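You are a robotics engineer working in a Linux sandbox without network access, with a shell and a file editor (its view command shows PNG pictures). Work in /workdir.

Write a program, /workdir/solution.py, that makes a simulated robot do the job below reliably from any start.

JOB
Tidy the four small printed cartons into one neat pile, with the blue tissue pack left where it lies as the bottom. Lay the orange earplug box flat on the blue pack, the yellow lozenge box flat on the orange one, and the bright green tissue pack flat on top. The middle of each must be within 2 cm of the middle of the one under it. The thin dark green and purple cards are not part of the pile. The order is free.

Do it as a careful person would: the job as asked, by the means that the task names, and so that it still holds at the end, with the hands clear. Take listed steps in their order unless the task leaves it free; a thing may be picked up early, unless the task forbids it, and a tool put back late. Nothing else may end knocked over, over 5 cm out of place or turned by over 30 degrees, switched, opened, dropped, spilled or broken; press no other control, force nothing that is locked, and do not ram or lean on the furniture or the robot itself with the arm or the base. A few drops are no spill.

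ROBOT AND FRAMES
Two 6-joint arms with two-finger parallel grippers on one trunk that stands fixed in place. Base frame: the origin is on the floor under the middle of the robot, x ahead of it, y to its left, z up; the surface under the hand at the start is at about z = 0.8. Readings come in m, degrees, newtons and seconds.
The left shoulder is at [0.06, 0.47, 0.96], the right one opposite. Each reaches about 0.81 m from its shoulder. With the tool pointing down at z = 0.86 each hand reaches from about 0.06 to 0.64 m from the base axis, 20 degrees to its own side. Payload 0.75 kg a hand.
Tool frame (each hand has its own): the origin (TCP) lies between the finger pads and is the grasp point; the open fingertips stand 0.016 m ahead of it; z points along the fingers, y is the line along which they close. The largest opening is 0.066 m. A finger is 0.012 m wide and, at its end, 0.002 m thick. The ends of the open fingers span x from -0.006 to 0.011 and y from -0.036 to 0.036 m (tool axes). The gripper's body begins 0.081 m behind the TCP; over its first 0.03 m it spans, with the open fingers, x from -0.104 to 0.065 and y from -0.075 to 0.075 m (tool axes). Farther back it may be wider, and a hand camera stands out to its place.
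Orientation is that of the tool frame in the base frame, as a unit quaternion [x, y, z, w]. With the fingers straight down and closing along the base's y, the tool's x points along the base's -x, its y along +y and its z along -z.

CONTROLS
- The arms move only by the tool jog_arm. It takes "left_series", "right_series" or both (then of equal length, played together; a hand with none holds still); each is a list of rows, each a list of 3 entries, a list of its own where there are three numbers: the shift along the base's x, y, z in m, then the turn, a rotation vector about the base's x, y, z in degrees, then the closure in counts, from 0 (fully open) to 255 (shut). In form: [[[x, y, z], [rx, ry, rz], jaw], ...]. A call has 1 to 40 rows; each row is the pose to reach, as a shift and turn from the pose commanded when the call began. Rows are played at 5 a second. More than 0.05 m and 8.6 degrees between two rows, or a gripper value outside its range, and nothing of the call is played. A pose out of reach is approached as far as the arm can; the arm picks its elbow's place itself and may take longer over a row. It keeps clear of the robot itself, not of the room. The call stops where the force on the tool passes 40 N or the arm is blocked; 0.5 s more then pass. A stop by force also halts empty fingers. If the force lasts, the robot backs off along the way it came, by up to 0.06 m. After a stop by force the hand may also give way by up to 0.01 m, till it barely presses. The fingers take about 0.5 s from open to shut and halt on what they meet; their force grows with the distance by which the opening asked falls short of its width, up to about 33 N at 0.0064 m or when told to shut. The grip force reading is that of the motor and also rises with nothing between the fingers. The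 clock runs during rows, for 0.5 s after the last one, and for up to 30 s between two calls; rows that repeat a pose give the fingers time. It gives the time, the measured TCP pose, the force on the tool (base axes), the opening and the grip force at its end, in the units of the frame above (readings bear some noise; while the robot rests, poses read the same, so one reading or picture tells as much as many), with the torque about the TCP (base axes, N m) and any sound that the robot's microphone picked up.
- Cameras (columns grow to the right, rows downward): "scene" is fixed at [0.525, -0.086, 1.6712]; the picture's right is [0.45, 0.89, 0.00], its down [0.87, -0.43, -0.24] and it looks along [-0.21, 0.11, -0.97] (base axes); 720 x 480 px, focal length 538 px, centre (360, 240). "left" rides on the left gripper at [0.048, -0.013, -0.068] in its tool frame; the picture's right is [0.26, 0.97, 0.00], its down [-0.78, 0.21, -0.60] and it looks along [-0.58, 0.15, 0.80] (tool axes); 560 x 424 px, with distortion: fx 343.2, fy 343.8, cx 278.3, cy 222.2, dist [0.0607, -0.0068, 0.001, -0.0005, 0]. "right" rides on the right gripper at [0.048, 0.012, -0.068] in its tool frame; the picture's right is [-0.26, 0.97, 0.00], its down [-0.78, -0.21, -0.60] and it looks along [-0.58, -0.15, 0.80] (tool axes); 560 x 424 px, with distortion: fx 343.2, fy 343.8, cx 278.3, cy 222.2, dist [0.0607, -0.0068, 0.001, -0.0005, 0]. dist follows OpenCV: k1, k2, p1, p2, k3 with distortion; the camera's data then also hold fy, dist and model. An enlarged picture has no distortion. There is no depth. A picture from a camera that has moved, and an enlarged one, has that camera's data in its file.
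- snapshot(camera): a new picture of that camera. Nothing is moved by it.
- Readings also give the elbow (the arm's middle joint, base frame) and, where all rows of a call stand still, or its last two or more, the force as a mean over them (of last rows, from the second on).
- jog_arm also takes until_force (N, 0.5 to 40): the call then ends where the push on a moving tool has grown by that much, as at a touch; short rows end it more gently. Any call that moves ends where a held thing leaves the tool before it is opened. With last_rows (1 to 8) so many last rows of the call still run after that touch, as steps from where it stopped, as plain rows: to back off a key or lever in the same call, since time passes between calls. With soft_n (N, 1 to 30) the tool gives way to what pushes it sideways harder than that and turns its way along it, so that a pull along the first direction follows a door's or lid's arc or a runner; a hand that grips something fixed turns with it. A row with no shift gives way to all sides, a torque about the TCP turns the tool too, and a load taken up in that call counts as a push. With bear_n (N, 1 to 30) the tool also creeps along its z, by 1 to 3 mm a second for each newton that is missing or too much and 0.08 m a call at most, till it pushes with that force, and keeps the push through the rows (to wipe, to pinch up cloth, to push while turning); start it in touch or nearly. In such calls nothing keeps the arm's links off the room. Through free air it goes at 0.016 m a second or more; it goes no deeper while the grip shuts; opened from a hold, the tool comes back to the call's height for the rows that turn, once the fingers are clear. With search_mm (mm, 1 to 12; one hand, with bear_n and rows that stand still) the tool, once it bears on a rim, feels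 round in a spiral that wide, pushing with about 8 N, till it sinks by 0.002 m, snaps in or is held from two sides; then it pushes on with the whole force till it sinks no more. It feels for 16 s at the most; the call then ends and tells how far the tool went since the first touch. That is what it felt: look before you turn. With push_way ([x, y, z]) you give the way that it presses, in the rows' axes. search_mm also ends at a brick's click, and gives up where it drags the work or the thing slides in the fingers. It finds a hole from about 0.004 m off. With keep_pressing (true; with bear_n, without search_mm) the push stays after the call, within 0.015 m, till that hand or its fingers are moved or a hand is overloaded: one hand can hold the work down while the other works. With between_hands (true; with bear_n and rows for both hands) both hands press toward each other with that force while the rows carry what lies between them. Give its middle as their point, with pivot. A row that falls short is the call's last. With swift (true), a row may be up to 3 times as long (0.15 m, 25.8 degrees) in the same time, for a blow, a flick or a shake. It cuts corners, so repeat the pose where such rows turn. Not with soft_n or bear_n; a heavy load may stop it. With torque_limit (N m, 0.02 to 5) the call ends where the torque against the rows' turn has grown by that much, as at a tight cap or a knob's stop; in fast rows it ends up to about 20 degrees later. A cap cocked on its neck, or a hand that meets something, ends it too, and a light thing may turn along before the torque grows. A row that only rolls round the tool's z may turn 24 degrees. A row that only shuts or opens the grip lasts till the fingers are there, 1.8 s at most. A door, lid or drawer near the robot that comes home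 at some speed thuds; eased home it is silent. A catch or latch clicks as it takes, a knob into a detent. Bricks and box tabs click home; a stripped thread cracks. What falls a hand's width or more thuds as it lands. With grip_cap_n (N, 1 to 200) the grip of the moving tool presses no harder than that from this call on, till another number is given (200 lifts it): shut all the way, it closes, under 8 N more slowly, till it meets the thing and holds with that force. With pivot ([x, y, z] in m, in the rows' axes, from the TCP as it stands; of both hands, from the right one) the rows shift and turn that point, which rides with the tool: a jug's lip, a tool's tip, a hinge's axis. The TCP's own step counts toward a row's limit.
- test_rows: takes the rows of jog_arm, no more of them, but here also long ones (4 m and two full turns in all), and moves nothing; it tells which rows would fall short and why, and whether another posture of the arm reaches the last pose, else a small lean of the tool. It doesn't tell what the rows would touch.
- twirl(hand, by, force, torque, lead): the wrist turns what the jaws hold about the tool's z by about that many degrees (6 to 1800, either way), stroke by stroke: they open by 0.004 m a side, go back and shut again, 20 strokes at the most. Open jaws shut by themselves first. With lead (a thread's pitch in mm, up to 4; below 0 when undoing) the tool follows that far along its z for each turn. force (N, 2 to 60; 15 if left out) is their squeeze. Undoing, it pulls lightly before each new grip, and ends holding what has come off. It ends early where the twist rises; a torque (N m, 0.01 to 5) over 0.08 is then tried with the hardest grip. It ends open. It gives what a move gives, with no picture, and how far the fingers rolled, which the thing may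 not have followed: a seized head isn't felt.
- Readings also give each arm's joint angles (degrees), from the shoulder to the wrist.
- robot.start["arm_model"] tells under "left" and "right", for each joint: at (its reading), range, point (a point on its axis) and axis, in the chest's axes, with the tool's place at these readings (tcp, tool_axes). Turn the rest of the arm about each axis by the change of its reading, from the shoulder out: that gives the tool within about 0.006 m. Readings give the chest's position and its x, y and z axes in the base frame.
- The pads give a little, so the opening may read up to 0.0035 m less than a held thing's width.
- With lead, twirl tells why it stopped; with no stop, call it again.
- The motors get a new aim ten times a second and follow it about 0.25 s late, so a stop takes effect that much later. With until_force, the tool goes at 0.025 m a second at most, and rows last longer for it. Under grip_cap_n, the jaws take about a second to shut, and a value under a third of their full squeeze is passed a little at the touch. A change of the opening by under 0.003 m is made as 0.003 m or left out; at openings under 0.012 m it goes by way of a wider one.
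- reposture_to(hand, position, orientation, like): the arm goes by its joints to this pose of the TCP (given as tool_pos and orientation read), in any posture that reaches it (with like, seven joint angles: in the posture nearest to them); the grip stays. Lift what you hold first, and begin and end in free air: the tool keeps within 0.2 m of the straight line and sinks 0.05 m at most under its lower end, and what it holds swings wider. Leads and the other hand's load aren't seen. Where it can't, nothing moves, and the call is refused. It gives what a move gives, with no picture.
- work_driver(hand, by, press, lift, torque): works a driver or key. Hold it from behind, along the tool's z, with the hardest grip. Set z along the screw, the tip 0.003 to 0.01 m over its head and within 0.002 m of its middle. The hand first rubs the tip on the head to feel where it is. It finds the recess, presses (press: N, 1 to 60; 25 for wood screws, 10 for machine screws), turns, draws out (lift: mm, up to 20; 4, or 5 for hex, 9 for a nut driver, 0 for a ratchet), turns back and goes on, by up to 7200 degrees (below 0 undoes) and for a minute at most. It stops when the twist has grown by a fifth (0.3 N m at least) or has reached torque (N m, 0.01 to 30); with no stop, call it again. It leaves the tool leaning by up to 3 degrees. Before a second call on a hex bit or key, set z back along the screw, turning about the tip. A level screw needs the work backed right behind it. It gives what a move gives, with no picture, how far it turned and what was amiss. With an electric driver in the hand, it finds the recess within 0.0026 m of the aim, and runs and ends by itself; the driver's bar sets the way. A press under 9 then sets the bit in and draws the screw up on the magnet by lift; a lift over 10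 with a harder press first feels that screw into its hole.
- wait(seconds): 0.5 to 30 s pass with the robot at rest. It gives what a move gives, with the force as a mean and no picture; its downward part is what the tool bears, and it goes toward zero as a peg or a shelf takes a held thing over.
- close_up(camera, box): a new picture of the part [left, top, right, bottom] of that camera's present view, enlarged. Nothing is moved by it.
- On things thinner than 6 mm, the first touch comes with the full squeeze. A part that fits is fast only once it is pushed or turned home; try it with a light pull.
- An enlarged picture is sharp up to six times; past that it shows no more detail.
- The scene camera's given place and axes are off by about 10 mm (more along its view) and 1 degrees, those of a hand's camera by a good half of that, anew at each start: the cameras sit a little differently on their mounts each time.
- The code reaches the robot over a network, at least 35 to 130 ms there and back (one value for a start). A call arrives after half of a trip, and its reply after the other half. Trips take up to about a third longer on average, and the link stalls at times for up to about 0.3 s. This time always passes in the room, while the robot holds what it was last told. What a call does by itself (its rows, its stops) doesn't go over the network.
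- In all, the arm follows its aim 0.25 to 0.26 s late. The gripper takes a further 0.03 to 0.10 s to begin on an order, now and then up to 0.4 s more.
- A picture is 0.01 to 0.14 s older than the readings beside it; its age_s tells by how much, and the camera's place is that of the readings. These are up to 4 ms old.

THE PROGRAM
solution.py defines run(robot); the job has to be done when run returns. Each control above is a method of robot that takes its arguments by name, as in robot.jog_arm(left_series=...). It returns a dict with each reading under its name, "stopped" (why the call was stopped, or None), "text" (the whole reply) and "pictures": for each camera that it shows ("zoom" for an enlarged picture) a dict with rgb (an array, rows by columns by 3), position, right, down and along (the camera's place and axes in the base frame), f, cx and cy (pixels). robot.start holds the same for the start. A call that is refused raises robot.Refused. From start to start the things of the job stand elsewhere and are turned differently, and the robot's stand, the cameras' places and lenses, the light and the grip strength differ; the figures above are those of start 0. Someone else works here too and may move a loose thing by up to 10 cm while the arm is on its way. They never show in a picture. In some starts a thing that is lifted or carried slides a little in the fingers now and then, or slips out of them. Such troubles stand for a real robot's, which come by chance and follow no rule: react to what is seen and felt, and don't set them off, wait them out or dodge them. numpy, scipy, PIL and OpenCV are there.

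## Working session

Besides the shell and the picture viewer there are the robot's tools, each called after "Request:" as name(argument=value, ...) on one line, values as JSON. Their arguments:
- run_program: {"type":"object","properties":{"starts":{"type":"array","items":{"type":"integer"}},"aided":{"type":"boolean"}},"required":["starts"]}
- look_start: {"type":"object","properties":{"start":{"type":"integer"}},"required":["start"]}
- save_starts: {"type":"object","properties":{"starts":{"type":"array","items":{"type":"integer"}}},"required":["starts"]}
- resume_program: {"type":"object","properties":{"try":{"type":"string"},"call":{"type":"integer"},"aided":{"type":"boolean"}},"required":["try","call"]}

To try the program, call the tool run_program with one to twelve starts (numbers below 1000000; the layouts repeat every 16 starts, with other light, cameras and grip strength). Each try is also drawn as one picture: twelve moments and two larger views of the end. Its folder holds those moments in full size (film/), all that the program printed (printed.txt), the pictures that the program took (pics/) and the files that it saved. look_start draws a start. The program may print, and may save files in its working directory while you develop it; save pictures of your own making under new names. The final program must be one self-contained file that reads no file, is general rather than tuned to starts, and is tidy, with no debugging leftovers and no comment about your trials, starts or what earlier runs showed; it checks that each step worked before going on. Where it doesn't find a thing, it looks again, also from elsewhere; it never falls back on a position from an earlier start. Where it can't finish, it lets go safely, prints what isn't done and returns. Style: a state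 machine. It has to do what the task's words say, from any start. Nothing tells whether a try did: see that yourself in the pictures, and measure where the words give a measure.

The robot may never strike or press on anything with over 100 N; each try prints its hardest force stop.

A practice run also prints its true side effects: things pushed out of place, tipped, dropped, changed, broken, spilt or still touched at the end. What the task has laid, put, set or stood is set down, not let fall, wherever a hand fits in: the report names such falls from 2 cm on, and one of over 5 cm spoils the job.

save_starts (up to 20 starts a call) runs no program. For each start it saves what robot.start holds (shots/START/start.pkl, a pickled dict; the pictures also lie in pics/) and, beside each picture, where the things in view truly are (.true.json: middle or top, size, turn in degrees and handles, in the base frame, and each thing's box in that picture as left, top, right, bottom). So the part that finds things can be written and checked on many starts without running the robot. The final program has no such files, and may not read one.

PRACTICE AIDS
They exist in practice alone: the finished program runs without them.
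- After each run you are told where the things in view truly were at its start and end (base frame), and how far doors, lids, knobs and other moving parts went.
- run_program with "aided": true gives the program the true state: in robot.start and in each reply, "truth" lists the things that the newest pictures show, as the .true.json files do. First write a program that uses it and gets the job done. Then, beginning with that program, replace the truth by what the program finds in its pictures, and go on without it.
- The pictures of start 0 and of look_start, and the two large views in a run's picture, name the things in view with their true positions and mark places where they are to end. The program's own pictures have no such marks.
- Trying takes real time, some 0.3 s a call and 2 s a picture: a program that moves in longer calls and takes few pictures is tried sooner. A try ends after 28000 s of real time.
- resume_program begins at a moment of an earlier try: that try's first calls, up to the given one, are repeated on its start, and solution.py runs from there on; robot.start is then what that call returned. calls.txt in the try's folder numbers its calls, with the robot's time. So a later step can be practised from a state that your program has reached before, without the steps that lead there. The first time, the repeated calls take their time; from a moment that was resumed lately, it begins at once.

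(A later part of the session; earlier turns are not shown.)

```bash
cd /workdir && cat src/g_job.py
```

```text
# ---------------------------------------------------------------- the job

GRIP_FORCE, STROKE_FORCE = 8.0, 3.0
CENTRED = 0.012  # a carton that lies farther off the middle of the one under it is laid again
MAX_TROUBLES, MAX_MOVES = 14, 24
ROUGH = (0.008, 0.008, 0.006, 4, 4, 4)  # how well a carton's pose is known at a hand's first look, and at later ones
FINE = (0.003, 0.003, 0.003, 2, 2, 2)
JUST_GRIPPED = (0.002, 0.002, 0.002, 4, 0.5, 4)  # and in the tool frame once the fingers have shut on it


class State(Enum):
    START = auto()
    PARK = auto()
    SURVEY = auto()
    SEARCH = auto()
    ALIGN = auto()
    PLAN = auto()
    SIGHT_BASE = auto()
    APPROACH = auto()
    PUSH = auto()
    GRASP = auto()
    CARRY = auto()
    SET_DOWN = auto()
    RELEASE = auto()
    RECOVER = auto()
    PUT_ASIDE = auto()
    GIVE_UP = auto()
    END = auto()


def lies_on(upper, lower):
    return apart(upper, lower) < CENTRED and level_of(upper) == level_of(lower) + 1 and tilt(upper) < FLAT


def hover(pose, distance=BACK_OFF):
    return raised(backed_off(pose, distance), 0.012)


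def squared(in_hand):
    """A carton's pose in the tool frame once the fingers have centred it and turned it square to them."""
    across = in_hand[:3, 1]
    axes = Rotation.align_vectors((0, np.sign(across[1]), 0), across)[0].as_matrix() @ in_hand[:3, :3]
    return frame(in_hand[:3, 3] * (1, 0, 1), axes)


class Job:
    def __init__(self, robot):
        self.robot = robot
        self.hands = [Hand(robot, name) for name in HANDS]
        self.scene = SceneCamera(robot)
        self.room = None
        self.mismatch = None  # a hand, a carton and the shift that would make the hand see it where the survey did
        self.cartons = {}  # poses by colour, as the last survey showed them
        self.prints = {}  # the cartons' printed faces, by colour
        self.move = None  # the move that is under way
        self.source = self.target = None  # its carton's poses at either end, as the hand's camera showed them
        self.in_hand = None  # that carton's pose in the tool frame while it is held
        self.failures = []  # the moves that didn't work out
        self.troubles = []  # the states in which something went wrong
        self.moves = 0

    def run(self):
        state = State.START
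        while state is not State.END:
            try:
                state = getattr(self, state.name.lower())()
            except (Trouble, self.robot.Refused) as trouble:
                print(f"{state.name}: {trouble}")
                self.troubles.append(state)
                if state is State.GIVE_UP:
                    return
                state = State.RECOVER if len(self.troubles) < MAX_TROUBLES else State.GIVE_UP

    # ---- states

    def start(self):
        for hand in self.hands:
            hand.draw_back()
        self.scene.gauge()
        return State.SURVEY

    def park(self):
        for hand in self.hands:
            if apart(hand.pose, hand.park) > 0.04:
                self._travel(hand, hand.park)
        return State.SURVEY

    def survey(self):
        """With both arms out of sight, finds the cartons; this also shows whether the last move has worked."""
        wide, earlier = self.scene.wide(), self.cartons
        self.cartons, self.prints = self.scene.survey(wide, earlier, self.move and self.move.name, self.room)
        self.room, self.move = Room(wide, list(self.cartons.values())), None
        if self.mismatch:
            (hand, name, shift), self.mismatch = self.mismatch, None
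            if name in self.cartons and apart(self.cartons[name], earlier[name]) < 0.005:
                hand.realign(shift)
        if self.prints and not all(hand.aligned for hand in self.hands):
            return State.ALIGN
        return State.SEARCH if len(self.cartons) < len(PILE) else State.PLAN

    def search(self):
        """Looks over the table with the hands' cameras for what the scene camera doesn't show."""
        for spot in self._planner().lookouts():
            vantages = {hand: self._planner().vantage(hand, spot, FAR_GAZE) for hand in self.hands}
            hand = min(vantages, key=lambda hand: vantages[hand][1])
            if vantages[hand][1] > HOPELESS:
                continue
            self._travel(hand, vantages[hand][0])
            view = hand.look()
            for name in set(PILE) - set(self.cartons):
                found = locate(view, lambda place: view, name, None, self._planner().things(), self.room.allows)
                if found:
                    self.cartons[name], self.prints[name] = found
            self._travel(hand, hand.park)
            if len(self.cartons) == len(PILE):
                return State.PLAN
        if State.SEARCH in self.troubles:
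            return State.GIVE_UP
        raise Trouble("not in sight: " + ", ".join(name for name in PILE if name not in self.cartons))

    def align(self):
        """Looks at the most open carton with a hand's camera, to learn how its places differ from the scene camera's."""
        hand = next(hand for hand in self.hands if not hand.aligned)
        vantages = {name: self._planner().vantage(hand, self.cartons[name][:3, 3], NEAR_GAZE) for name in self.prints}
        name = min(vantages, key=lambda name: vantages[name][1])
        self._travel(hand, vantages[name][0])
        self._note_mismatch(hand, name, self._sight(hand, name, self.cartons[name], ROUGH, 0.1))
        return State.PARK

    def plan(self):
        if not self._todo():
            offsets = (f"{1000 * apart(self.cartons[a], self.cartons[b]):.0f}" for a, b in zip(PILE, PILE[1:]))
            print(f"The pile is complete; its cartons lie {', '.join(offsets)} mm off each other's middles.")
            return State.END
        self.move = self._next_move()
        self.moves += 1
        if self.move.cost > HOPELESS or self.moves > MAX_MOVES:
            print("There is no good way to go on.")
            return State.GIVE_UP
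        self.target = self.move.target
        return State.SIGHT_BASE if self.move.onto else State.APPROACH

    def sight_base(self):
        """Measures the top of the pile with the empty hand, from the posture in which it will lay the carton."""
        move, hand, base = self.move, self.move.hand, self.cartons[self.move.onto]
        self._travel(hand, hover(base @ move.laying @ move.hold))
        base = self._sight(hand, move.onto, base, ROUGH, 0.03)
        hand.settle(hand.within_reach(hover(base @ move.laying @ move.hold, 0.04)), within=0.004)
        self.target = self._sight(hand, move.onto, base, FINE, 0.01) @ frame(THICKNESS * UP)
        return State.APPROACH

    def approach(self):
        """Brings the open fingers to the carton, looking at it anew on the way."""
        move, hand, pose = self.move, self.move.hand, self.cartons[self.move.name]
        grip = move.picking @ move.hold
        self._travel(hand, hover(pose @ grip))
        pose = self._sight(hand, move.name, pose, ROUGH, 0.03)
        for distance in (0.045, 0.025):
            hand.settle(hand.within_reach(backed_off(pose @ grip, distance)), 0.012)
            pose = self._sight(hand, move.name, pose, FINE, 0.01)
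        goal = hand.within_reach(pose @ grip)
        hand.go(goal, 0.008)
        if (goal[:3, 3] - hand.pose[:3, 3]) @ goal[:3, 2] > 0.009:
            raise Trouble(f"the fingers don't get down beside the {move.name} carton")
        hand.settle(goal, 0.008, 0.0025, 2)
        self.source = pose
        return State.GRASP if move.shove is None else State.PUSH

    def push(self):
        move, hand = self.move, self.move.hand
        hand.set_jaw(255, grip_cap_n=GRIP_FORCE)
        shove = self.source[:3, :3] @ move.shove
        if leans(move.source):
            hand.go(shifted(hand.pose, shove), 0.006)
        else:
            hand.stroke(shove, STROKE_FORCE)
        self.cartons[move.name] = move.target
        hand.go(hand.within_reach(raised(hand.pose, LIFT)), 0.01)
        return State.RELEASE

    def grasp(self):
        """Shuts the fingers, notes how the carton looks between them, and lifts it."""
        move, hand = self.move, self.move.hand
        hand.set_jaw(255, grip_cap_n=GRIP_FORCE)
        self.in_hand = squared(np.linalg.inv(hand.pose) @ self.source)
        fit = self._held_fit()
        self.prints[move.name] += read_print(fit.view, fit.near(self.in_hand, JUST_GRIPPED).pose)
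        hand.go(hand.within_reach(raised(hand.pose, LIFT)), 0.01)
        self._measure_hold()
        return State.CARRY

    def carry(self):
        move = self.move
        self._carry_over(self.target @ move.laid)
        if move.onto and self.scene.has_moved(move.onto, self.cartons[move.onto], self.room):
            raise Trouble(f"the {move.onto} carton has been moved")
        return State.SET_DOWN

    def set_down(self):
        move, planner = self.move, self._planner()
        tool = move.target @ move.laid @ np.linalg.inv(self.in_hand)
        if planner.cost(move.hand, tool[None], planner.things(move.name))[0] > 2 * HOPELESS:
            raise Trouble(f"the {move.name} carton has slid too far between the fingers")
        self._lower(self.target @ move.laid, 0.007 if move.onto else 0.018)
        self.cartons[move.name] = move.target @ move.laid
        return State.RELEASE

    def release(self):
        self._let_go(self.move.hand)
        return State.PARK

    def recover(self):
        if self._holds():
            if self.troubles[-1] is not State.PUT_ASIDE:
                return State.PUT_ASIDE
            self._feel_down(TABLE - 0.02)
        if self.move and self.move not in self.failures:
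            self.failures.append(self.move)
        for hand in self.hands:
            if hand.jaw or hand.pose[2, 3] < TABLE + 0.13:
                self._let_go(hand)
        return State.PARK if self.room else State.START

    def put_aside(self):
        """Sets the held carton down on the open table."""
        hand, name = self.move.hand, self.move.name
        self.failures.append(self.move)
        hand.go(hand.within_reach(raised(hand.pose, LIFT)), 0.01)
        self._measure_hold()
        spot = self._planner().put_aside(hand, name, self.in_hand)
        self._carry_over(spot)
        self._lower(spot, 0.018)
        self.cartons[name] = spot
        return State.RELEASE

    def give_up(self):
        print("Not done: " + ", ".join(f"the {name} carton isn't on the pile" for name in self._todo()) + ".")
        if self._holds():
            self._feel_down(TABLE - 0.02)
        for hand in self.hands:
            if hand.jaw or hand.pose[2, 3] < TABLE + 0.13:
                self._let_go(hand)
        return State.END

    # ---- steps that the states share

    def _planner(self):
        return Planner(self.room, self.cartons, self.failures)

    def _todo(self):
        """The cartons that are not yet piled, the lowest first."""
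        for count, (lower, upper) in enumerate(zip(PILE, PILE[1:]), 1):
            if not (lower in self.cartons and upper in self.cartons and lies_on(self.cartons[upper], self.cartons[lower])):
                return PILE[count:]
        return ()

    def _next_move(self):
        """A move for the lowest carton that isn't piled, once none of the others lies on something or askew."""
        todo, poses = self._todo(), self.cartons
        name, onto = todo[0], PILE[PILE.index(todo[0]) - 1]
        misplaced = [other for other in todo if tilt(poses[other]) > FLAT or level_of(poses[other]) > 0]
        if misplaced:
            name, onto = max(misplaced, key=lambda other: poses[other][2, 3]), None
        return self._planner().next_move(self.hands, name, onto, [other for other in todo if other != name and other in self.prints])

    def _travel(self, hand, goal):
        carried = self.move.name if self.in_hand is not None and hand is self.move.hand else None
        hand.follow(self._planner().route(hand, goal, carried, self.in_hand))
        hand.settle(goal, within=0.005, tries=2)

    def _sight(self, hand, name, expected, spread, tolerance):
        """A carton's pose as the hand's camera shows it, if it still lies about where it is expected."""
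        fit = CartonFit(hand.look(), name, faces=self.prints.get(name, ()))
        sighting = fit.near(expected, spread)
        if sighting.match < 0.95:
            guesses = [frame((*place[:2], expected[2, 3]), expected[:3, :3]) for place in fit.patches(expected[2, 3] + HALF[2])]
            guesses = [expected] + [guess for guess in guesses if apart(guess, expected) < tolerance + 0.03][:2]
            sighting = max([sighting] + [fit.near(guess, 1.6 * np.array(spread)) for guess in guesses],
                           key=lambda option: option.merit)
        change = step_between(expected, sighting.pose)
        needed = 0.62 if np.linalg.norm(change[:3]) < 0.003 else 0.78
        if sighting.match < needed or abs(change[2]) > 0.02 or np.linalg.norm(change[3:]) > 18:
            raise Trouble(f"the {name} carton isn't seen where it lay")
        if np.linalg.norm(change[:2]) > tolerance:
            self._note_mismatch(hand, name, sighting.pose)
            raise Trouble(f"the {name} carton is seen {1000 * np.linalg.norm(change[:2]):.0f} mm from where it lay")
        top = [face for face in fit.faces if face[0][2]]
        self.prints[name] = top + [face for face in read_print(fit.view, sighting.pose) if not (top and face[0][2])]
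        return sighting.pose

    def _note_mismatch(self, hand, name, seen):
        """If the next survey shows the carton unmoved, the difference is the hand's own error."""
        surveyed, tip = self.cartons[name], hand.pose[:3, 3]
        upright = Rotation.align_vectors(surveyed[:3, 2], seen[:3, 2])[0]
        self.mismatch = hand, name, (surveyed[:3, 3] - tip - upright.apply(seen[:3, 3] - tip)) * (1, 1, 0)

    def _holds(self):
        return self.in_hand is not None and abs(self.move.hand.width - 2 * HALF[1]) < 0.006

    def _check_hold(self):
        if not self._holds():
            raise Trouble(f"the {self.move.name} carton isn't between the fingers")

    def _held_fit(self):
        self._check_hold()
        view = self.move.hand.look()
        view.pose = self.move.hand.mount
        return HeldFit(view, self.move.name, faces=self.prints[self.move.name])

    def _measure_hold(self):
        self.in_hand = self._held_fit().track(self.in_hand, -self.move.hand.pose[2, :3])

    def _carry_over(self, place):
        hand = self.move.hand
        self._travel(hand, hand.within_reach(raised(place @ np.linalg.inv(self.in_hand), LIFT)))
        self._measure_hold()

    def _lower(self, place, doubt):
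        """Lowers the held carton till it rests in this pose, whose height is known to within doubt."""
        hand = self.move.hand
        hand.settle(hand.within_reach(raised(place @ np.linalg.inv(self.in_hand), doubt + 0.004)), 0.008, tries=3)
        self._measure_hold()
        height = (place @ np.linalg.inv(self.in_hand))[2, 3]
        if not self._feel_down(height - doubt - 0.01):
            raise Trouble(f"nothing bears the {self.move.name} carton")
        if hand.pose[2, 3] > height + doubt + 0.013:
            raise Trouble(f"something is in the way of the {self.move.name} carton")

    def _feel_down(self, lowest):
        """Goes down in small steps and tells whether the hand was held up before it reached this height."""
        hand, lag = self.move.hand, 0.0
        while hand.pose[2, 3] > lowest:
            before = hand.pose[2, 3]
            hand.go(raised(hand.pose, -0.002))
            self._check_hold()
            lag = max(0.0, lag + 0.0016 - (before - hand.pose[2, 3]))
            if lag > 0.0045:
                hand.ease(lag)
                return True
        return False

    def _let_go(self, hand):
        self.in_hand = None
        hand.set_jaw(0)
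        if hand.width < OPENING - 0.004:
            hand.set_jaw(0)
        hand.go(backed_off(hand.pose), 0.01)
        hand.go(hand.within_reach(raised(hand.pose, 0.02)))


def run(robot):
    Job(robot).run()
```

```bash
cd /workdir && cat src/b_vision.py src/d_scene.py
```

```text
# ---------------------------------------------------------------- pictures

WOOD_CHROMA = np.array([0.246, 0.387])  # log red over green, log yellow over blue
HUES = {"orange": (60, 13), "yellow": (88, 13), "green": (160, 35), "blue": (-118, 24)}  # middle, half width
FAINT, TINT = 0.2, 0.12  # the contrast at which an edge counts half, and the weight of a colour that ends there


def wood_look(light, warmth, a, b):
    """The brightness and warmth of the table's wood in a picture, and the picture's colour cast."""
    wood = (abs(a - WOOD_CHROMA[0]) < 0.1) & (abs(b - WOOD_CHROMA[1]) < 0.13)
    if wood.mean() < 0.05:
        return np.median(light), 0.3, 0.0, 0.0
    return (np.percentile(light[wood], 70), np.percentile(warmth[wood], 70),
            np.clip(np.median(a[wood]) - WOOD_CHROMA[0], -0.06, 0.06), np.clip(np.median(b[wood]) - WOOD_CHROMA[1], -0.07, 0.07))


class View:
    """A picture without distortion, its colours relative to the table's wood, and its camera."""

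    def __init__(self, picture, wood=None):
        """wood is the look of the table in a wider picture of the same camera."""
        self.f, self.centre = picture["f"], np.array([picture["cx"], picture["cy"]], float)
        self.pose = frame(picture["position"], np.column_stack([picture[k] for k in ("right", "down", "along")]))
        rgb = picture["rgb"].astype(np.float32)
        self.hidden = np.zeros(rgb.shape[:2], bool)
        if "dist" in picture:
            ideal = np.array([[self.f, 0, self.centre[0]], [0, self.f, self.centre[1]], [0, 0, 1]])
            real = ideal.copy()
            real[1, 1] = picture["fy"]
            maps = cv2.initUndistortRectifyMap(real, np.array(picture["dist"], float), None, ideal,
                                               rgb.shape[1::-1], cv2.CV_32FC1)
            self.hidden = cv2.remap(np.ones(rgb.shape[:2], np.float32), *maps, cv2.INTER_LINEAR) < 0.99
            rgb = cv2.remap(rgb, *maps, cv2.INTER_LINEAR, borderMode=cv2.BORDER_REPLICATE)
        self.rgb = rgb
        smooth = cv2.GaussianBlur(rgb, (0, 0), 0.8)
        red, green, blue = cv2.split(np.log(smooth + 15))
        light, a, b = (red + green + blue) / 3, red - green, (red + green) / 2 - blue
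        warmth = (smooth / 255) ** 2.2 @ (1, 0, -1)  # red less blue, which a white glare leaves as it is
        self.wood = wood or wood_look(light, warmth, a, b)
        self.light, self.warmth, a, b = light - self.wood[0], warmth / self.wood[1], a - self.wood[2], b - self.wood[3]
        self.features = np.dstack([0.6 * light, a, b]).astype(np.float32)
        self.chroma, self.hue = np.hypot(a, b), np.degrees(np.arctan2(b, a))

    @property
    def eye(self):
        return self.pose[:3, 3]

    def project(self, points):
        local = (points - self.eye) @ self.pose[:3, :3]
        return local[..., :2] / np.maximum(local[..., 2:], 0.003) * self.f + self.centre

    def on_level(self, pixels, height):
        """Where the rays through these pixels meet a level plane."""
        rays = np.c_[(pixels - self.centre) / self.f, np.ones(len(pixels))] @ self.pose[:3, :3].T
        return self.eye + rays * ((height - self.eye[2]) / np.minimum(rays[:, 2], -1e-3))[:, None]

    def silhouette(self, points):
        mask = np.zeros(self.hidden.shape, np.uint8)
        cv2.fillConvexPoly(mask, cv2.convexHull(np.clip(self.project(points), -9000, 9000).round().astype(np.int32)), 1)
        return mask > 0

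    def hue_near(self, middle, reach):
        return ramp(abs((self.hue - middle + 180) % 360 - 180), reach + 4, reach - 4)

    def colour(self, name):
        """How surely each pixel has this carton's colour, from 0 to 1."""
        if name == "orange":
            glow = np.clip(self.warmth - 1.2, 0, 1.2)
            strength = ramp(self.chroma + 0.35 * glow, 0.62, 0.74) * ramp(self.features[..., 1] + 0.6 * glow, 0.38, 0.44)
        else:
            strength = ramp(self.chroma, *{"yellow": (0.22, 0.38), "green": (0.08, 0.2), "blue": (0.14, 0.28)}[name])
        return strength * self.hue_near(*HUES[name])

    def likeness(self, name):
        """1 for the carton's colour, 0 for white print and -1 for everything else."""
        own = self.colour(name)
        white = ramp(self.light, 0.25, 0.45) * ramp(self.chroma, 0.4, 0.25)
        return own - (1 - own) * (1 - white)

    def grey(self):
        """The pixels with the dull, dark colour of the robot."""
        return (self.chroma < 0.16) & (self.light < -0.25)


@dataclass
class Outline:
    """Points on a solid's edges, in its own frame."""

    points: np.ndarray  # each with a second point a little farther along the edge
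    inward: np.ndarray  # a point on the inner side of each
    rim: np.ndarray  # whether the edge is seen against the background
    change: np.ndarray = None  # for an edge in the print, the way in which the colour changes across it

    def __post_init__(self):
        if self.change is None:
            self.change = np.zeros((len(self.rim), 3))
        self.printed = self.change.any(1)
        self.weight = np.where(self.rim, 1.0, 0.5)

    @staticmethod
    def join(parts):
        return Outline(*(np.concatenate([getattr(part, field.name) for part in parts]) for field in fields(Outline)))


class OutlineFit:
    """Lays a solid's outline on the edges of a picture, helped by a map of the solid's colour."""

    def __init__(self, view, likeness, hidden):
        self.view = view
        self.layers = np.dstack([view.features, likeness]).astype(np.float32)
        self.layers[hidden] = np.nan

    def outline(self, pose):
        raise NotImplementedError

    def _read(self, pixels):
        flat = pixels.reshape(len(pixels), -1, 2).astype(np.float32)
        values = cv2.remap(self.layers, flat[..., 0], flat[..., 1], cv2.INTER_LINEAR,
                           borderMode=cv2.BORDER_CONSTANT, borderValue=(np.nan,) * 4)
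        return values.reshape(pixels.shape[:-1] + (4,))

    def _support(self, outline, pixels, normals, gap):
        """How much the picture looks like the solid's edges at these pixels; NaN where it can't be seen."""
        change = (self._read(pixels - gap * normals) - self._read(pixels + gap * normals))[..., :3]
        contrast = np.linalg.norm(change, axis=-1)
        tint = (self._read(pixels - (gap + 1) * normals) - self._read(pixels + (gap + 1) * normals))[..., 3]
        return (np.where(outline.printed, (change * outline.change).sum(-1), contrast) / (contrast + FAINT)
                + TINT * outline.rim * tint)

    def _trace(self, outline, poses):
        """The pixels of the outline's points, and its outward normals there."""
        pixels = self.view.project(apply(poses, outline.points[:, 0]))
        along = self.view.project(apply(poses, outline.points[:, 1])) - pixels
        normals = along[..., ::-1] * (1, -1) / (np.linalg.norm(along, axis=-1, keepdims=True) + 1e-9)
        outward = pixels - self.view.project(apply(poses, outline.inward))
        return pixels, normals * np.sign((normals * outward).sum(-1, keepdims=True))

    def rate(self, pose, steps, gap):
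        """The mean support of the outline for each of these nudges of the pose; unseen points get a middling one."""
        outline = self.outline(pose)
        support = self._support(outline, *self._trace(outline, nudged(pose, steps)), gap)
        return np.where(np.isnan(support), np.where(outline.printed, 0.2, 0.45), support) @ outline.weight / outline.weight.sum()

    def refine(self, pose, prior, spread, reach):
        """Draws the outline onto the edges within reach (pixels), holding the pose near the prior."""
        probes = np.diag([1e-4] * 3 + [0.1] * 3)
        for window in np.r_[np.geomspace(reach, 1.5, 7), 1.5, 1.5]:
            outline = self.outline(pose)
            pixels, normals = self._trace(outline, pose)
            offsets = np.linspace(-2.5, 2.5, 21)[:, None] * window
            support = np.mean([self._support(outline, pixels + offsets[..., None] * normals + slide * normals[:, ::-1] * (1, -1),
                                             normals, max(1.2, 0.3 * window)) for slide in (-2, 0, 2)], axis=0)
            seen = ~np.isnan(support[7:14]).any(0)
            support = np.nan_to_num(support)
            belief = np.exp(12 * support - 0.5 * (offsets / window) ** 2)
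            belief /= belief.sum(0)
            found = (belief * offsets).sum(0)
            variance = (belief * (offsets - found) ** 2).sum(0) + 0.3
            weight = seen * ramp((belief * support).sum(0), 0.15, 0.6) / (variance + found ** 2 / 2) * outline.weight
            moved = self.view.project(apply(nudged(pose, probes), outline.points[:, 0])) - pixels
            slopes = (moved * normals).sum(-1).T / probes.diagonal() * spread
            normal = slopes.T @ (slopes * weight[:, None]) + 4 * np.eye(6)
            pull = slopes.T @ (weight * found) + 4 * step_between(pose, prior) / spread
            pose = nudged(pose, np.linalg.solve(normal, pull) * spread)
        return pose

    def quality(self, pose):
        """The share of the rim that is seen, and the mean support of the rim, of the inner edges and of the print."""
        outline = self.outline(pose)
        support = self._support(outline, *self._trace(outline, pose), 1.5)
        rim, ridges, printed = (support[part & ~np.isnan(support)]
                                for part in (outline.rim, ~outline.rim & ~outline.printed, outline.printed))
        return (len(rim) / outline.rim.sum(), padded_mean(rim, 0.0, 1), padded_mean(ridges, 0.4, 6), padded_mean(printed, 0.2, 20))

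    def search(self, prior, spread, gap, tries=4):
        """The best fit from many nudges of the prior."""
        random = np.random.default_rng(0)
        steps = np.vstack([np.zeros(6), random.normal(size=(1500, 6)) * spread * (1, 1, 1, 0.6, 0.6, 1)])
        steps = steps[np.argsort(-self.rate(prior, steps, gap))[:40]]
        for scale in (0.35, 0.15):
            steps = np.vstack([steps, np.repeat(steps, 20, axis=0) + random.normal(size=(800, 6)) * spread * scale])
            rating = self.rate(prior, steps, gap * (0.4 + scale)).reshape(-1)
            families = np.c_[rating[:40], rating[40:].reshape(40, 20)]
            best = families.argmax(1)
            pick = np.where(best == 0, np.arange(40), 40 + 20 * np.arange(40) + best - 1)
            steps = steps[pick[np.argsort(-families.max(1))]]
        fits = [self.refine(nudged(prior, step), prior, spread, gap * 0.7) for step in np.r_[steps[:tries], np.zeros((1, 6))]]
        return max(fits, key=lambda fit: self.rate(fit, np.zeros((1, 6)), 1.5)[0]
                   - 0.003 * ((step_between(prior, fit) / spread) ** 2).sum())


def edge_points(start, end, count):
    """Points along an edge, each with a second one just beyond it."""
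    shares = (np.arange(count) + 0.7) / (count + 0.4)
    return start + np.stack([shares, shares + 0.01], axis=1)[..., None] * (end - start)


class FingersFit(OutlineFit):
    """The open fingers, in a view whose camera is given in the tool frame; poses turn about that camera."""

    def __init__(self, view):
        super().__init__(view, 2 * ramp(view.chroma, 0.3, 0.15) * ramp(view.light, 0.1, -0.25) - 1, view.hidden)

    def outline(self, pose):
        points, inward = [], []
        for side in (-1, 1):
            ends = finger_corners(side, OPENING) - self.view.eye
            hull = cv2.convexHull(self.view.project(apply(pose, ends)).astype(np.float32), returnPoints=False)[:, 0]
            for first, second in zip(hull, np.roll(hull, -1)):
                first, second = sorted((first, second))
                if second >= 4 > first:
                    points.append(edge_points(ends[first], ends[first] + 0.6 * (ends[second] - ends[first]), 12))
                elif second < 4 and (second - first) != 2:
                    points.append(edge_points(ends[first], ends[second], 6))
            inward += [ends.mean(0)] * (sum(map(len, points)) - len(inward))
        return Outline(np.vstack(points), np.array(inward), np.ones(len(inward), bool))


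def find_mount(view, tool):
    """The camera's true pose in the tool frame, from where it sees the open fingers, and the fit's support."""
    view.pose = np.linalg.inv(tool) @ view.pose
    fit, nominal = FingersFit(view), frame(view.eye)
    pose = fit.search(nominal, np.array([0.006, 0.005, 0.007, 0.6, 0.6, 0.6]), 10)
    return nominal @ np.linalg.inv(pose) @ view.pose, fit.quality(pose)[1]

# ---------------------------------------------------------------- the fixed camera

def moved_along(cartons, rider, seen):
    """The cartons' poses if all those that touched one of them have been moved with it to where it is seen."""
    old = cartons[rider]
    yaw = (heading(seen) - heading(old) + 90) % 180 - 90
    motion = frame((*seen[:2, 3], old[2, 3]), turn("z", yaw)) @ frame(-old[:3, 3])
    return {name: motion @ pose if overlap(pose, old) else pose for name, pose in cartons.items()}


class SceneCamera:
    """The camera above the table. Its frame is the one in which the job is planned."""

    def __init__(self, robot):
        self.robot, self.shift = robot, np.zeros(3)

    def _view(self, picture, wood=None):
        return View({**picture, "position": picture["position"] + self.shift}, wood)

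    def wide(self):
        return self._view(self.robot.snapshot(camera="scene")["pictures"]["scene"])

    def close(self, wide, place):
        """An enlarged view of this place, as bright as the wide one."""
        size = np.array(wide.hidden.shape[::-1])
        half = np.array([1.5, 1.0]) * 0.075 * wide.f / np.linalg.norm(place - wide.eye)
        middle = np.clip(wide.project(place), half, size - half)
        left, top, right, bottom = part = np.r_[middle - half, middle + half].round().astype(int).tolist()
        picture = self.robot.close_up(camera="scene", box=part)["pictures"]["zoom"]
        gain = np.median(wide.rgb[top:bottom, left:right], (0, 1)) / np.maximum(np.median(picture["rgb"], (0, 1)), 1)
        return self._view({**picture, "rgb": picture["rgb"] * gain}, wide.wood)

    def gauge(self):
        """Corrects the camera's distance from the table by the size at which it shows the cartons."""
        wide, rises = self.wide(), []
        for name in PILE:
            for guess in CartonFit(wide, name).guesses(TABLE, ahead)[:1]:
                fit = CartonFit(self.close(wide, guess[:3, 3]), name)
                pose = fit.refine(guess, guess, np.array([0.03, 0.03, 0.03, 0.02, 0.02, 5]), 10)
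                if fit.judge(pose).sound:
                    rises.append(pose[2, 3] - TABLE - HALF[2])
        self.shift = self.shift - np.median(rises or [0.0]) * wide.pose[:3, 2] / wide.pose[2, 2]

    def _buried(self, wide, name, old, above):
        """The pose of a carton under others: the old one, unless its colour shows elsewhere."""
        fit = CartonFit(self.close(wide, old[:3, 3]), name, [corners(pose) for pose in above])
        return old if fit.cover(old, any_shade=True) > 0.75 else fit.near(old, (0.016, 0.016, 0.001, 0.1, 0.1, 15)).pose

    def survey(self, wide, earlier, handled, room):
        """The cartons' poses and the prints of the uncovered ones, from the top down, given where they lay before."""
        levels = {name: level_of(earlier[name]) if name in earlier else 0 for name in PILE}
        cartons, prints = {}, {}
        for name in sorted(PILE, key=lambda name: (name != handled, -levels[name])):
            above = [pose for pose in cartons.values() if name in earlier and pose[2, 3] > earlier[name][2, 3] + 0.006
                     and overlap(pose, earlier[name])]
            if above:
                cartons[name] = self._buried(wide, name, earlier[name], above)
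                continue
            things = [(pose, HALF) for other, pose in {**earlier, **cartons}.items() if other != name and tilt(pose) < FLAT
                      and (other not in cartons or level_of(pose) <= levels[name])]
            found = locate(wide, lambda place: self.close(wide, place), name, earlier.get(name),
                           things + (room.low if room else []), room.allows if room else ahead)
            if found:
                cartons[name], prints[name] = found
        for lost, rider in itertools.product(set(earlier) - set(cartons), set(earlier) & set(cartons)):
            if overlap(earlier[lost], earlier[rider]) and apart(cartons[rider], earlier[rider]) > 0.02:
                return self.survey(wide, moved_along(earlier, rider, cartons[rider]), None, room)
        return cartons, prints

    def has_moved(self, name, pose, room):
        """Whether a carton plainly lies at another place nearby."""
        fit = CartonFit(self.wide(), name)
        sightings = [fit.around(place, pose[2, 3] - HALF[2], np.eye(3)) for place in fit.patches(pose[2, 3] + HALF[2])
                     if room.allows(place) and 0.02 < apart(frame(place), pose) < 0.15]
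        return any(seen.sound and seen.support > 0.7 and apart(seen.pose, pose) > 0.02 for seen in sightings)
```

```bash
cd /workdir && cat src/c_find.py src/d_room.py; cat my/dev.py my/sab.py; ls runs
```

```text
# ---------------------------------------------------------------- finding things

FLAT = 6.0  # degrees of tilt up to which a carton counts as lying flat
TUMBLES = ([np.eye(3), turn("x", 90), turn("y", 90)]  # flat, on a long side, on an end, and leaning
           + [turn(axis, side * lean) for axis in "xy" for side in (-1, 1) for lean in (22, 40, 60)])
UNMOVED = (0.001, 0.001, 0.001, 1, 0.5, 1)  # how a held carton's pose may change: shifts and turns in the tool frame
IN_FINGERS = (0.006, 0.002, 0.006, 1.5, 6, 1.5)
GRID = np.array(list(itertools.product(*(np.linspace(-half, half, round(half / 0.002)) for half in HALF))))
SKIN = GRID[(abs(GRID) == HALF).any(1)]  # points all over a carton's faces


@dataclass
class Sighting:
    pose: np.ndarray
    seen: float  # the share of the outline that is in sight
    support: float  # how well the outline lies on edges
    ridges: float  # how well the edges between its faces do
    printed: float  # how well the carton's print, where it is known, lies on the picture
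    fill: float  # how well the carton's colour fills the outline
    cover: float  # the share of that colour nearby that lies within the outline

    @property
    def merit(self):
        return (self.support * min(1.0, 0.6 + self.seen / 2) + 0.4 * self.ridges + self.printed
                + 0.3 * self.fill + 0.6 * self.cover)

    @property
    def match(self):
        return self.support + self.printed - max(0.0, 0.85 - self.cover) if self.seen > 0.25 else 0.0

    @property
    def sound(self):
        """Whether outline and colour alone make it sure."""
        least_fill = -0.1 if tilt(self.pose) < FLAT else 0.4  # glare may whiten a level top
        return self.seen > 0.55 and self.cover > 0.8 and self.support > 0.55 and self.fill > least_fill


def corners(pose, grow=0.0):
    return apply(pose, SIGNS * (HALF + grow))


def height_of(pose):
    """How far the carton's middle lies above its lowest corner."""
    return abs(pose[2, :3]) @ HALF


def level_of(pose):
    """How many cartons lie beneath this one."""
    return round((pose[2, 3] - height_of(pose) - TABLE) / THICKNESS)


def leans(pose):
    return FLAT < tilt(pose) < 90 - FLAT


def overlap(one, other):
    """Whether the ground plans of two cartons share more than a sliver."""
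    plans = [cv2.convexHull((corners(pose, -0.002)[:, :2] * 1000).astype(np.float32)) for pose in (one, other)]
    return cv2.intersectConvexConvex(*plans)[0] > 20


def come_to_rest(pose, things):
    """The nearest pose in which a carton at this place would lie still on the table and these level boxes."""
    along = np.cross(pose[:3, :3].T[abs(pose[2, :3]).argmin()], UP)
    axes = np.array([along, np.cross(along, UP)]) / np.linalg.norm(along)
    tips = np.array(list(itertools.product(range(-3, 4), repeat=2))) @ axes
    for degrees in (3, 3, 3, 1, 0.3):
        poses = nudged(pose, np.c_[0 * tips, degrees * tips])
        points = apply(poses, SKIN)
        ground = np.full(points.shape[:-1], TABLE)
        for thing, half in things:
            over = (abs(apply(np.linalg.inv(thing), points)[..., :2]) < half[:2] - 0.003).all(-1)
            ground[over] = np.maximum(ground[over], thing[2, 3] + half[2])
        poses[:, 2, 3] += (ground - points[..., 2]).max(1)
        pose = poses[poses[:, 2, 3].argmin()]
    return pose


def face_up(pose):
    return pose if pose[2, 2] >= 0 else pose @ frame(axes=turn("x", 180))


def read_print(view, pose):
    """The edges in the print on those faces of a carton that the view shows well, as one outline for each."""
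    faces = []
    for axis, side in itertools.product(range(3), (-1, 1)):
        normal, (first, second) = side * np.eye(3)[axis], np.delete(np.eye(3), axis, 0)
        sight = apply(np.linalg.inv(pose), view.eye) - normal * HALF
        if sight @ normal < 0.3 * np.linalg.norm(sight):
            continue
        cell = np.clip(1.6 * np.linalg.norm(sight) / view.f, 0.0003, 0.0005)
        u, v = np.meshgrid(*(np.arange(0.001 - HALF @ way, HALF @ way - 0.001, cell) for way in (first, second)))
        points = normal * HALF + u[..., None] * first + v[..., None] * second
        pixels = view.project(apply(pose, points)).astype(np.float32)
        face = cv2.remap(np.where(view.hidden[..., None], np.nan, view.features), pixels[..., 0], pixels[..., 1],
                         cv2.INTER_LINEAR, borderMode=cv2.BORDER_CONSTANT, borderValue=(np.nan,) * 3)
        slopes = np.nan_to_num(np.stack(np.gradient(cv2.GaussianBlur(face, (7, 7), 1.4), axis=(1, 0)), axis=2))
        ways, strengths, changes = np.linalg.svd(slopes, full_matrices=False)
        strength = np.pad((strengths[..., 0] - strengths[..., 1])[3:-3, 3:-3], 3)
        peaks = (strength == cv2.dilate(strength, np.ones((7, 7)))) & (strength > 0.012)
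        across = ways[peaks][:, :, 0] @ (first, second) * cell
        if peaks.any():
            faces.append((normal, Outline(np.stack([points[peaks], points[peaks] + np.cross(normal, across)], axis=1),
                                          points[peaks] + across, np.zeros(peaks.sum(), bool), changes[peaks][:, 0])))
    return faces


class CartonFit(OutlineFit):
    def __init__(self, view, name, covered=(), faces=()):
        """covered lists the corners of solids that stand before the carton; faces is its print, where known."""
        self.faces = faces
        self.likeness, self.own = view.likeness(name), view.colour(name) > 0.5
        self.hidden = view.hidden | (cv2.morphologyEx(view.grey().astype(np.uint8), cv2.MORPH_OPEN, np.ones((7, 7))) > 0)
        for solid in covered:
            self.hidden |= cv2.dilate(view.silhouette(solid).astype(np.uint8), np.ones((5, 5))) > 0
        super().__init__(view, self.likeness, self.hidden)

    def outline(self, pose):
        eye = (self.view.eye - pose[:3, 3]) @ pose[:3, :3]
        points, rim = [], []
        for axis, count in enumerate((14, 10, 4)):
            for corner in SIGNS[SIGNS[:, axis] < 0]:
                facing = np.delete(corner * eye > HALF, axis).sum()
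                if facing:
                    points.append(edge_points(corner * HALF, corner * HALF + 2 * HALF * np.eye(3)[axis], count))
                    rim += [facing == 1] * count
        prints = [face for normal, face in self.faces if (eye - normal * HALF) @ normal > 0.2 * np.linalg.norm(eye)]
        return Outline.join([Outline(np.vstack(points), np.zeros((len(rim), 3)), np.array(rim))] + prints)

    def cover(self, pose, any_shade=False):
        """The share of the carton's colour nearby that lies within the outline; mostly only the shades found there count."""
        within, nearby = (self.view.silhouette(corners(pose, grow)) & self.own & ~self.hidden for grow in (0.002, 0.015))
        shades = np.clip(self.view.features[..., 1:] / 0.1 + 20, 0, 39).astype(int) @ (40, 1)
        counts = np.bincount(shades[within], minlength=1600)
        spilt = (any_shade | (counts[shades[nearby & ~within]] > 0.02 * within.sum())).sum()
        return 1 - spilt / (spilt + within.sum() + (0.012 * self.pixels_per_metre(pose)) ** 2)

    def judge(self, pose):
        inside = self.view.silhouette(corners(pose)) & ~self.hidden
        return Sighting(pose, *self.quality(pose), self.likeness[inside].mean() if inside.any() else -1.0, self.cover(pose))

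    def pixels_per_metre(self, pose):
        return self.view.f / np.linalg.norm(pose[:3, 3] - self.view.eye)

    def near(self, prior, spread):
        """The carton's pose where it is known to within spread (three shifts, three turns)."""
        spread = np.array(spread, float)
        gap = np.clip(0.003 * self.pixels_per_metre(prior), 2, 10)
        return self.judge(self.search(prior, spread, gap))

    def patches(self, height):
        """The places, at this height, of the carton-sized patches of its colour, the largest first."""
        mask = cv2.morphologyEx((self.own & ~self.hidden).astype(np.uint8), cv2.MORPH_CLOSE, np.ones((5, 5)))
        mask = cv2.morphologyEx(mask, cv2.MORPH_OPEN, np.ones((3, 3)))
        _, _, stats, middles = cv2.connectedComponentsWithStats(mask)
        places = self.view.on_level(middles[1:], height)
        areas = stats[1:, cv2.CC_STAT_AREA] * (np.linalg.norm(places - self.view.eye, axis=1) / self.view.f) ** 2
        return [places[k] for k in np.argsort(-areas) if 0.0006 < areas[k] < 0.009]

    def around(self, place, floor, rest):
        """The best pose near a place for a carton that is tipped in this way, on a floor of this height."""
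        span = np.arange(-0.024, 0.025, 0.004)
        steps = np.array([(x, y, 0, 0, 0, 0) for x in span for y in span])
        middle = floor + height_of(frame(axes=rest))
        place = self.view.on_level(self.view.project(place)[None], middle + 0.005)[0]
        gap = max(2.0, 0.0035 * self.pixels_per_metre(frame(place)))
        starts = []
        for yaw in range(0, 180, 10):
            pose = frame((*place[:2], middle), turn("z", yaw) @ rest)
            rating = self.rate(pose, steps, gap)
            starts.append((rating.max(), nudged(pose, steps[rating.argmax()])))
        starts.sort(key=lambda entry: -entry[0])
        spread = np.array([0.02, 0.02, 0.002, 0.1, 0.1, 20])
        return max((self.judge(self.refine(pose, pose, spread, gap)) for _, pose in starts[:3]), key=lambda s: s.merit)

    def guesses(self, floor, allowed, hints=()):
        """The poses in which the carton may be lying flat on a floor of this height, the likeliest first."""
        places = list(filter(allowed, self.patches(floor + THICKNESS)))[:4]
        places += [hint for hint in filter(allowed, hints) if all(np.linalg.norm(hint - place) > 0.025 for place in places)]
        sightings = sorted((self.around(place, floor, np.eye(3)) for place in places), key=lambda sighting: -sighting.merit)
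        return [sighting.pose for sighting in sightings if sighting.fill > -0.7]

    def at_rest(self, pose, things):
        """The best fit near a pose among those in which the carton would lie still."""
        gap = max(2.0, 0.002 * self.pixels_per_metre(pose))
        for _ in range(3):
            rested = come_to_rest(pose, things)
            rested[:3, 3] = self.view.on_level(self.view.project(pose[:3, 3])[None], rested[2, 3])[0]
            loose = 1.5 if leans(rested) else 0.02
            pose = self.refine(rested, rested, np.array([0.004, 0.004, 0.001 * loose, loose, loose, 3]), gap)
        return self.judge(face_up(pose))


class HeldFit(CartonFit):
    """A carton between the fingers. What lies behind it changes on the way, so its print counts more than its edges."""

    EDGES = 0.3

    def outline(self, pose):
        outline = super().outline(pose)
        outline.weight[~outline.printed] *= self.EDGES
        return outline

    def track(self, pose, down):
        """The carton's pose in the tool frame, given the last one; it is taken to have slid only if the picture says so."""
        sightings = [self.near(pose, UNMOVED)] + [self.near(shifted(pose, sink * down), IN_FINGERS) for sink in (0, 0.012, 0.024)]
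        scores = np.array([sighting.printed + self.EDGES * sighting.support for sighting in sightings]) + (0.05, 0, 0, 0)
        return sightings[scores.argmax()].pose if scores.max() > 0.4 else pose


def locate(view, closer, name, old, things, allowed):
    """The pose and print of a carton in plain view, or None. closer gives a better view of a place; old is its last pose."""
    floor, hints = (TABLE, []) if old is None else (TABLE + level_of(old) * THICKNESS, [old[:3, 3]])
    for guess in CartonFit(view, name).guesses(floor, allowed, hints)[:2]:
        place = guess[:3, 3]
        fit = CartonFit(closer(place), name)
        best = fit.at_rest(guess, things)
        if tilt(best.pose) > FLAT or not best.sound or best.support < 0.72:
            tops = [thing[2, 3] + half[2] for thing, half in things if apart(thing, guess) < 0.05]
            options = [fit.around(place, height, np.eye(3)) for height in np.unique(np.round([TABLE, floor] + tops, 3))]
            options += [fit.at_rest(fit.around(place, TABLE, rest).pose, things) for rest in TUMBLES]
            best = max([best] + options, key=lambda option: option.merit + 0.08 * (tilt(option.pose) < FLAT))
        if best.sound:
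            return best.pose, read_print(fit.view, best.pose)
    return None


# ---------------------------------------------------------------- the room

GAME_HEIGHT, DESK_HEIGHT, CLUTTER_HEIGHT = 0.43, 0.09, 0.028  # the arcade game, its key desk, the calculator
TABLE_DEPTH, GAME_DEPTH, DESK_DEPTH = 0.42, 0.27, 0.37  # how far their fronts stand from the wall


def box(low, high, pose=np.eye(4)):
    """An obstacle as its pose and half sizes."""
    low, high = np.array(low, float), np.array(high, float)
    return pose @ frame((low + high) / 2), (high - low) / 2


def gaps(points, obstacles):
    """The distance from each point to the nearest obstacle, negative within one."""
    least = np.full(points.shape[:-1], np.inf)
    for pose, half in obstacles:
        x, y, z = (abs(points @ axis - axis @ pose[:3, 3]) - size for axis, size in zip(pose[:3, :3].T, half))
        outside = np.sqrt(np.maximum(x, 0) ** 2 + np.maximum(y, 0) ** 2 + np.maximum(z, 0) ** 2)
        least = np.minimum(least, outside + np.minimum(np.maximum(np.maximum(x, y), z), 0))
    return least


def overhead(view, layer, x, y, height):
    """A picture layer as it lies on a level plane; NaN where the camera doesn't see."""
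    pixels = view.project(np.stack([x, y, np.full_like(x, height)], axis=-1)).astype(np.float32)
    return cv2.remap(layer.astype(np.float32), pixels[..., 0], pixels[..., 1], cv2.INTER_LINEAR,
                     borderMode=cv2.BORDER_CONSTANT, borderValue=np.nan)


def find_table(view):
    """A frame on the table's back edge, x toward the wall, from whichever of its long edges are in sight."""
    wood = np.minimum(view.chroma, 0.4) * view.hue_near(57, 20)
    cell, kernel = 0.002, np.r_[np.ones(6), 0, -np.ones(6)][None] / 6
    depth, across = np.meshgrid(np.arange(0.1, 0.85, cell), np.arange(-0.25, 0.4, 0.005))
    span, edges = round(TABLE_DEPTH / cell), []
    for yaw in np.arange(-4, 4.1, 0.5):
        x = depth - across * np.tan(np.radians(yaw))
        back, front = (np.nan_to_num(cv2.filter2D(overhead(view, layer, x, across, TABLE), -1, kernel)).mean(0)
                       for layer in (wood, wood * ramp(view.light, -1.0, -0.3)))
        rating = back[span:] - 0.3 * front[:-span]
        edges.append((rating.max(), yaw, depth[0, span + rating.argmax()]))
    _, yaw, back = max(edges)
    return frame((back, 0, TABLE), turn("z", yaw))


def game_boxes(edge, side):
    return [box((-GAME_DEPTH, side - 0.3, 0), (0, side, GAME_HEIGHT), edge),
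            box((-DESK_DEPTH, side - 0.3, 0), (0, side, DESK_HEIGHT), edge)]


def find_game(view, edge, cartons):
    """The y, in the edge's frame, of the arcade game's inner side. Unseen, it is taken to stand just out of sight."""
    gold, navy = view.hue_near(80, 9) * (view.chroma > 0.7), view.hue_near(-99, 14) * (view.chroma > 0.25)
    mask = (gold > 0.5) | (navy > 0.5)
    for pose in cartons:
        mask &= ~view.silhouette(corners(pose, 0.005))
    mask = cv2.morphologyEx(mask.astype(np.uint8), cv2.MORPH_OPEN, np.ones((4, 4)))
    _, labels, stats, _ = cv2.connectedComponentsWithStats(mask)
    rows, columns = np.nonzero(mask & (stats[labels, cv2.CC_STAT_AREA] > 150))
    pixels = np.c_[columns, rows].astype(float)
    foot, top = (apply(np.linalg.inv(edge), view.on_level(pixels, TABLE + rise)) for rise in (0, GAME_HEIGHT))
    side = np.minimum(foot[:, 1], top[:, 1])[(foot[:, 0] < -0.03) & (foot[:, 1] < -0.1)]
    if len(side) > 150:
        return np.sort(side)[-15]
    side = min([-0.15] + [pose[1, 3] - 0.1 for pose in cartons])
    while side > -0.5 and any(view.silhouette(apply(pose, SIGNS * half)).sum() > 600 for pose, half in game_boxes(edge, side)):
        side -= 0.01
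    return side


def find_calculator(view, edge, cartons):
    """The calculator as an obstacle: a large pale thing on the table, full of dark print."""
    cell = 0.003
    x, y = np.meshgrid(np.arange(0.012 - TABLE_DEPTH, -0.02, cell), np.arange(-0.3, 0.7, cell))
    places = apply(edge, np.stack([x, y, 0 * x], axis=-1))
    pale = (view.chroma < 0.3) & (view.light > 0.1) & ((view.hue > 68) | (view.chroma < 0.08))
    for pose in cartons:
        pale &= ~view.silhouette(corners(pose, 0.004))
    pale, light = (overhead(view, layer, places[..., 0], places[..., 1], TABLE + 0.022) for layer in (pale, view.light))
    mask = cv2.morphologyEx((pale > 0.5).astype(np.uint8), cv2.MORPH_CLOSE, np.ones((3, 3)))
    outlines = cv2.findContours(cv2.morphologyEx(mask, cv2.MORPH_OPEN, np.ones((2, 2))),
                                cv2.RETR_EXTERNAL, cv2.CHAIN_APPROX_SIMPLE)[0]
    found = []
    for hull in map(cv2.convexHull, outlines):
        inside = cv2.fillConvexPoly(np.zeros_like(mask), hull, 1) > 0
        if inside.sum() * cell ** 2 > 0.003 and (light[inside] < 0).mean() > 0.05:
            middle, size, yaw = cv2.minAreaRect(hull)
            pose = edge @ frame((x[0, 0] + middle[0] * cell, y[0, 0] + middle[1] * cell, 0), turn("z", yaw))
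            half = np.array(size) * cell / 2 + 0.002
            found.append(box((*-half, 0), (*half, CLUTTER_HEIGHT), pose))
    return found


def ahead(place):
    """Whether a place lies before the robot, between its arms."""
    return 0.1 < place[0] < 0.8 and abs(place[1]) < 0.4


class Room:
    """The table, the wall behind it and the things on it that are no part of the job."""

    def __init__(self, view, cartons):
        self.edge = find_table(view)
        self.tall = [box((0.004, -2, -1), (1, 2, 2), self.edge)] + game_boxes(self.edge, find_game(view, self.edge, cartons))
        self.low = find_calculator(view, self.edge, cartons)

    def within(self, place, margin):
        x = apply(np.linalg.inv(self.edge), place)[..., 0]
        return (x > margin - TABLE_DEPTH) & (x < -margin)

    def allows(self, place):
        """Whether a carton could be lying at this place."""
        return ahead(place) and self.within(place, -0.02) and gaps(place, self.tall + self.low) > 0.005



# ---------------- development harness (not part of the final program)
import pickle, time, traceback
LOG=[]; NOW={}
def _rec(kind,**k): LOG.append(dict(kind=kind,t=NOW.get('t'),n=NOW.get('n'),state=NOW.get('state'),**k))
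class _Spy:
    def __init__(s,robot): s._r=robot; s.start=robot.start; s.Refused=robot.Refused; NOW['n']=0
    def __getattr__(s,name):
        f=getattr(s._r,name)
        def call(**k):
            NOW['n']+=1; r=f(**k); NOW['t']=r.get('t',NOW.get('t'))
            if 'left_wrist_force' in r: NOW['F']={h:np.array(r[h+'_wrist_force']) for h in HANDS}
            if 'truth' in r: NOW['truth']=r['truth']
            _rec('call',name=name,args=k,reply={a:b for a,b in r.items() if a not in('pictures','text','truth')},
                 truth=[t for t in r.get('truth',[]) if t.get('size',[0,0,0])[2]==.025 or 'pack' in t['name'] or 'box' in t['name']],
                 pics={c:dict(p,rgb=cv2.imencode('.png',p['rgb'])[1]) for c,p in r.get('pictures',{}).items()})
            return r
        return call
def _wrap(cls,name,after):
    f=getattr(cls,name)
    def g(self,*a,**k):
        out=f(self,*a,**k); after(self,out,*a,**k); return out
    setattr(cls,name,g)
_wrap(CartonFit,'__init__',lambda s,out,view,name,*a,**k:setattr(s,'_name',name))
def _sv(s): return None if s is None else dict(pose=s.pose,support=s.support,seen=s.seen,printed=s.printed,ridges=s.ridges,fill=s.fill,cover=s.cover)
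_wrap(CartonFit,'near',lambda s,out,prior,spread:_rec('near',prior=prior,spread=spread,cam=s.view.pose,name=s._name,faces=[(n,f.points,f.inward,f.rim,f.change) for n,f in s.faces],**_sv(out)))
_wrap(CartonFit,'at_rest',lambda s,out,pose,things:_rec('rest',prior=pose,cam=s.view.pose,name=s._name,**_sv(out)))
_wrap(SceneCamera,'survey',lambda s,out,wide,earlier,handled,room:_rec('survey',cartons=dict(out[0]),earlier=dict(earlier),handled=handled,room=room and dict(room.__dict__),corr=np.zeros(3)))
_wrap(Hand,'look',lambda s,out:_rec('look',hand=s.name,tool=s.pose,mount=s.mount,ms=s.mount_support,width=s.width))
_wrap(Hand,'follow',lambda s,out,path:_rec('follow',hand=s.name,goal=path[-1],pose=s.pose,force=NOW.get('F',{}).get(s.name),rows=len(path)))
def _state(name):
    f=getattr(Job,name)
    def g(self):
        NOW['state']=name
        try: return f(self)
        finally:
            m=self.move
            _rec('state',cartons=dict(self.cartons),in_hand=self.in_hand,source=self.source,target=self.target,corr=np.r_[self.hands[0].shift[:2],self.hands[1].shift[:2]],
                 room=self.room and dict(self.room.__dict__),move=m and dict(m.__dict__,hand=m.hand.name))
    setattr(Job,name,g)
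for _s in State:
    if _s is not State.END: _state(_s.name.lower())
_wrap(HeldFit,'track',lambda s,out,pose,down:_rec('track',prior=pose,pose=out))
#HOOK
def run(robot):
    try: Job(_Spy(robot)).run()
    finally: pickle.dump(LOG,open('log.pkl','wb'))

_set_down=Job.set_down; _done=set()
def _sab(self):
    m=self.move
    if not m.onto or m.name in _done: return _set_down(self)
    _done.add(m.name); hand=m.hand
    rng=np.random.default_rng(int(abs(self.robot.start['left_tool_pos'][0])*1e4)+len(_done))
    c=hand.pose@self.in_hand; P=self._planner(); opts=[]
    for k in range(40):
        d=[(0,rng.uniform(.028,.046)),(0,rng.uniform(.028,.046)),(rng.uniform(.045,.06),0),(rng.uniform(.03,.045),rng.uniform(.02,.035))][rng.integers(4)]*rng.choice((-1,1),2)
        sh=c[:3,:2]@d*(1,1,0); g=shifted(hand.pose,sh)
        if self.room.within(c[:3,3]+2.5*sh,0.03) and P.cost(hand,g[None],P.things(m.name))[0]<8: opts.append((d,g))
    if not opts: return _set_down(self)
    d,g=opts[0]; print('sabotage',m.name,d.round(3))
    hand.settle(g); hand.set_jaw(0); hand.set_jaw(0)
    self.troubles=self.troubles[:-1]
    self._check_hold()
Job.set_down=_sab
002_start0
005_start6
006_start6
007_start15
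007_start5
007_start9
008_start6
009_start0
009_start6
010_start0
010_start6
011_start1
011_start2
011_start3
011_start4
011_start5
011_start7
011_start8
012_start1
012_start10
012_start11
012_start12
012_start13
012_start14
012_start15
012_start2
012_start4
012_start5
012_start8
012_start9
013_start1
014_start1
014_start11
014_start12
014_start15
014_start17
014_start22
014_start28
014_start4
014_start49
014_start5
014_start8
014_start9
020_start104
020_start136
020_start168
020_start175
020_start18
020_start19
020_start191
020_start197
020_start25
020_start28
020_start47
020_start49
021_start104
022_start210
022_start211
022_start214
022_start215
022_start218
022_start219
022_start221
023_start210
023_start211
023_start217
023_start218
023_start219
023_start221
023_start222
023_start224
```

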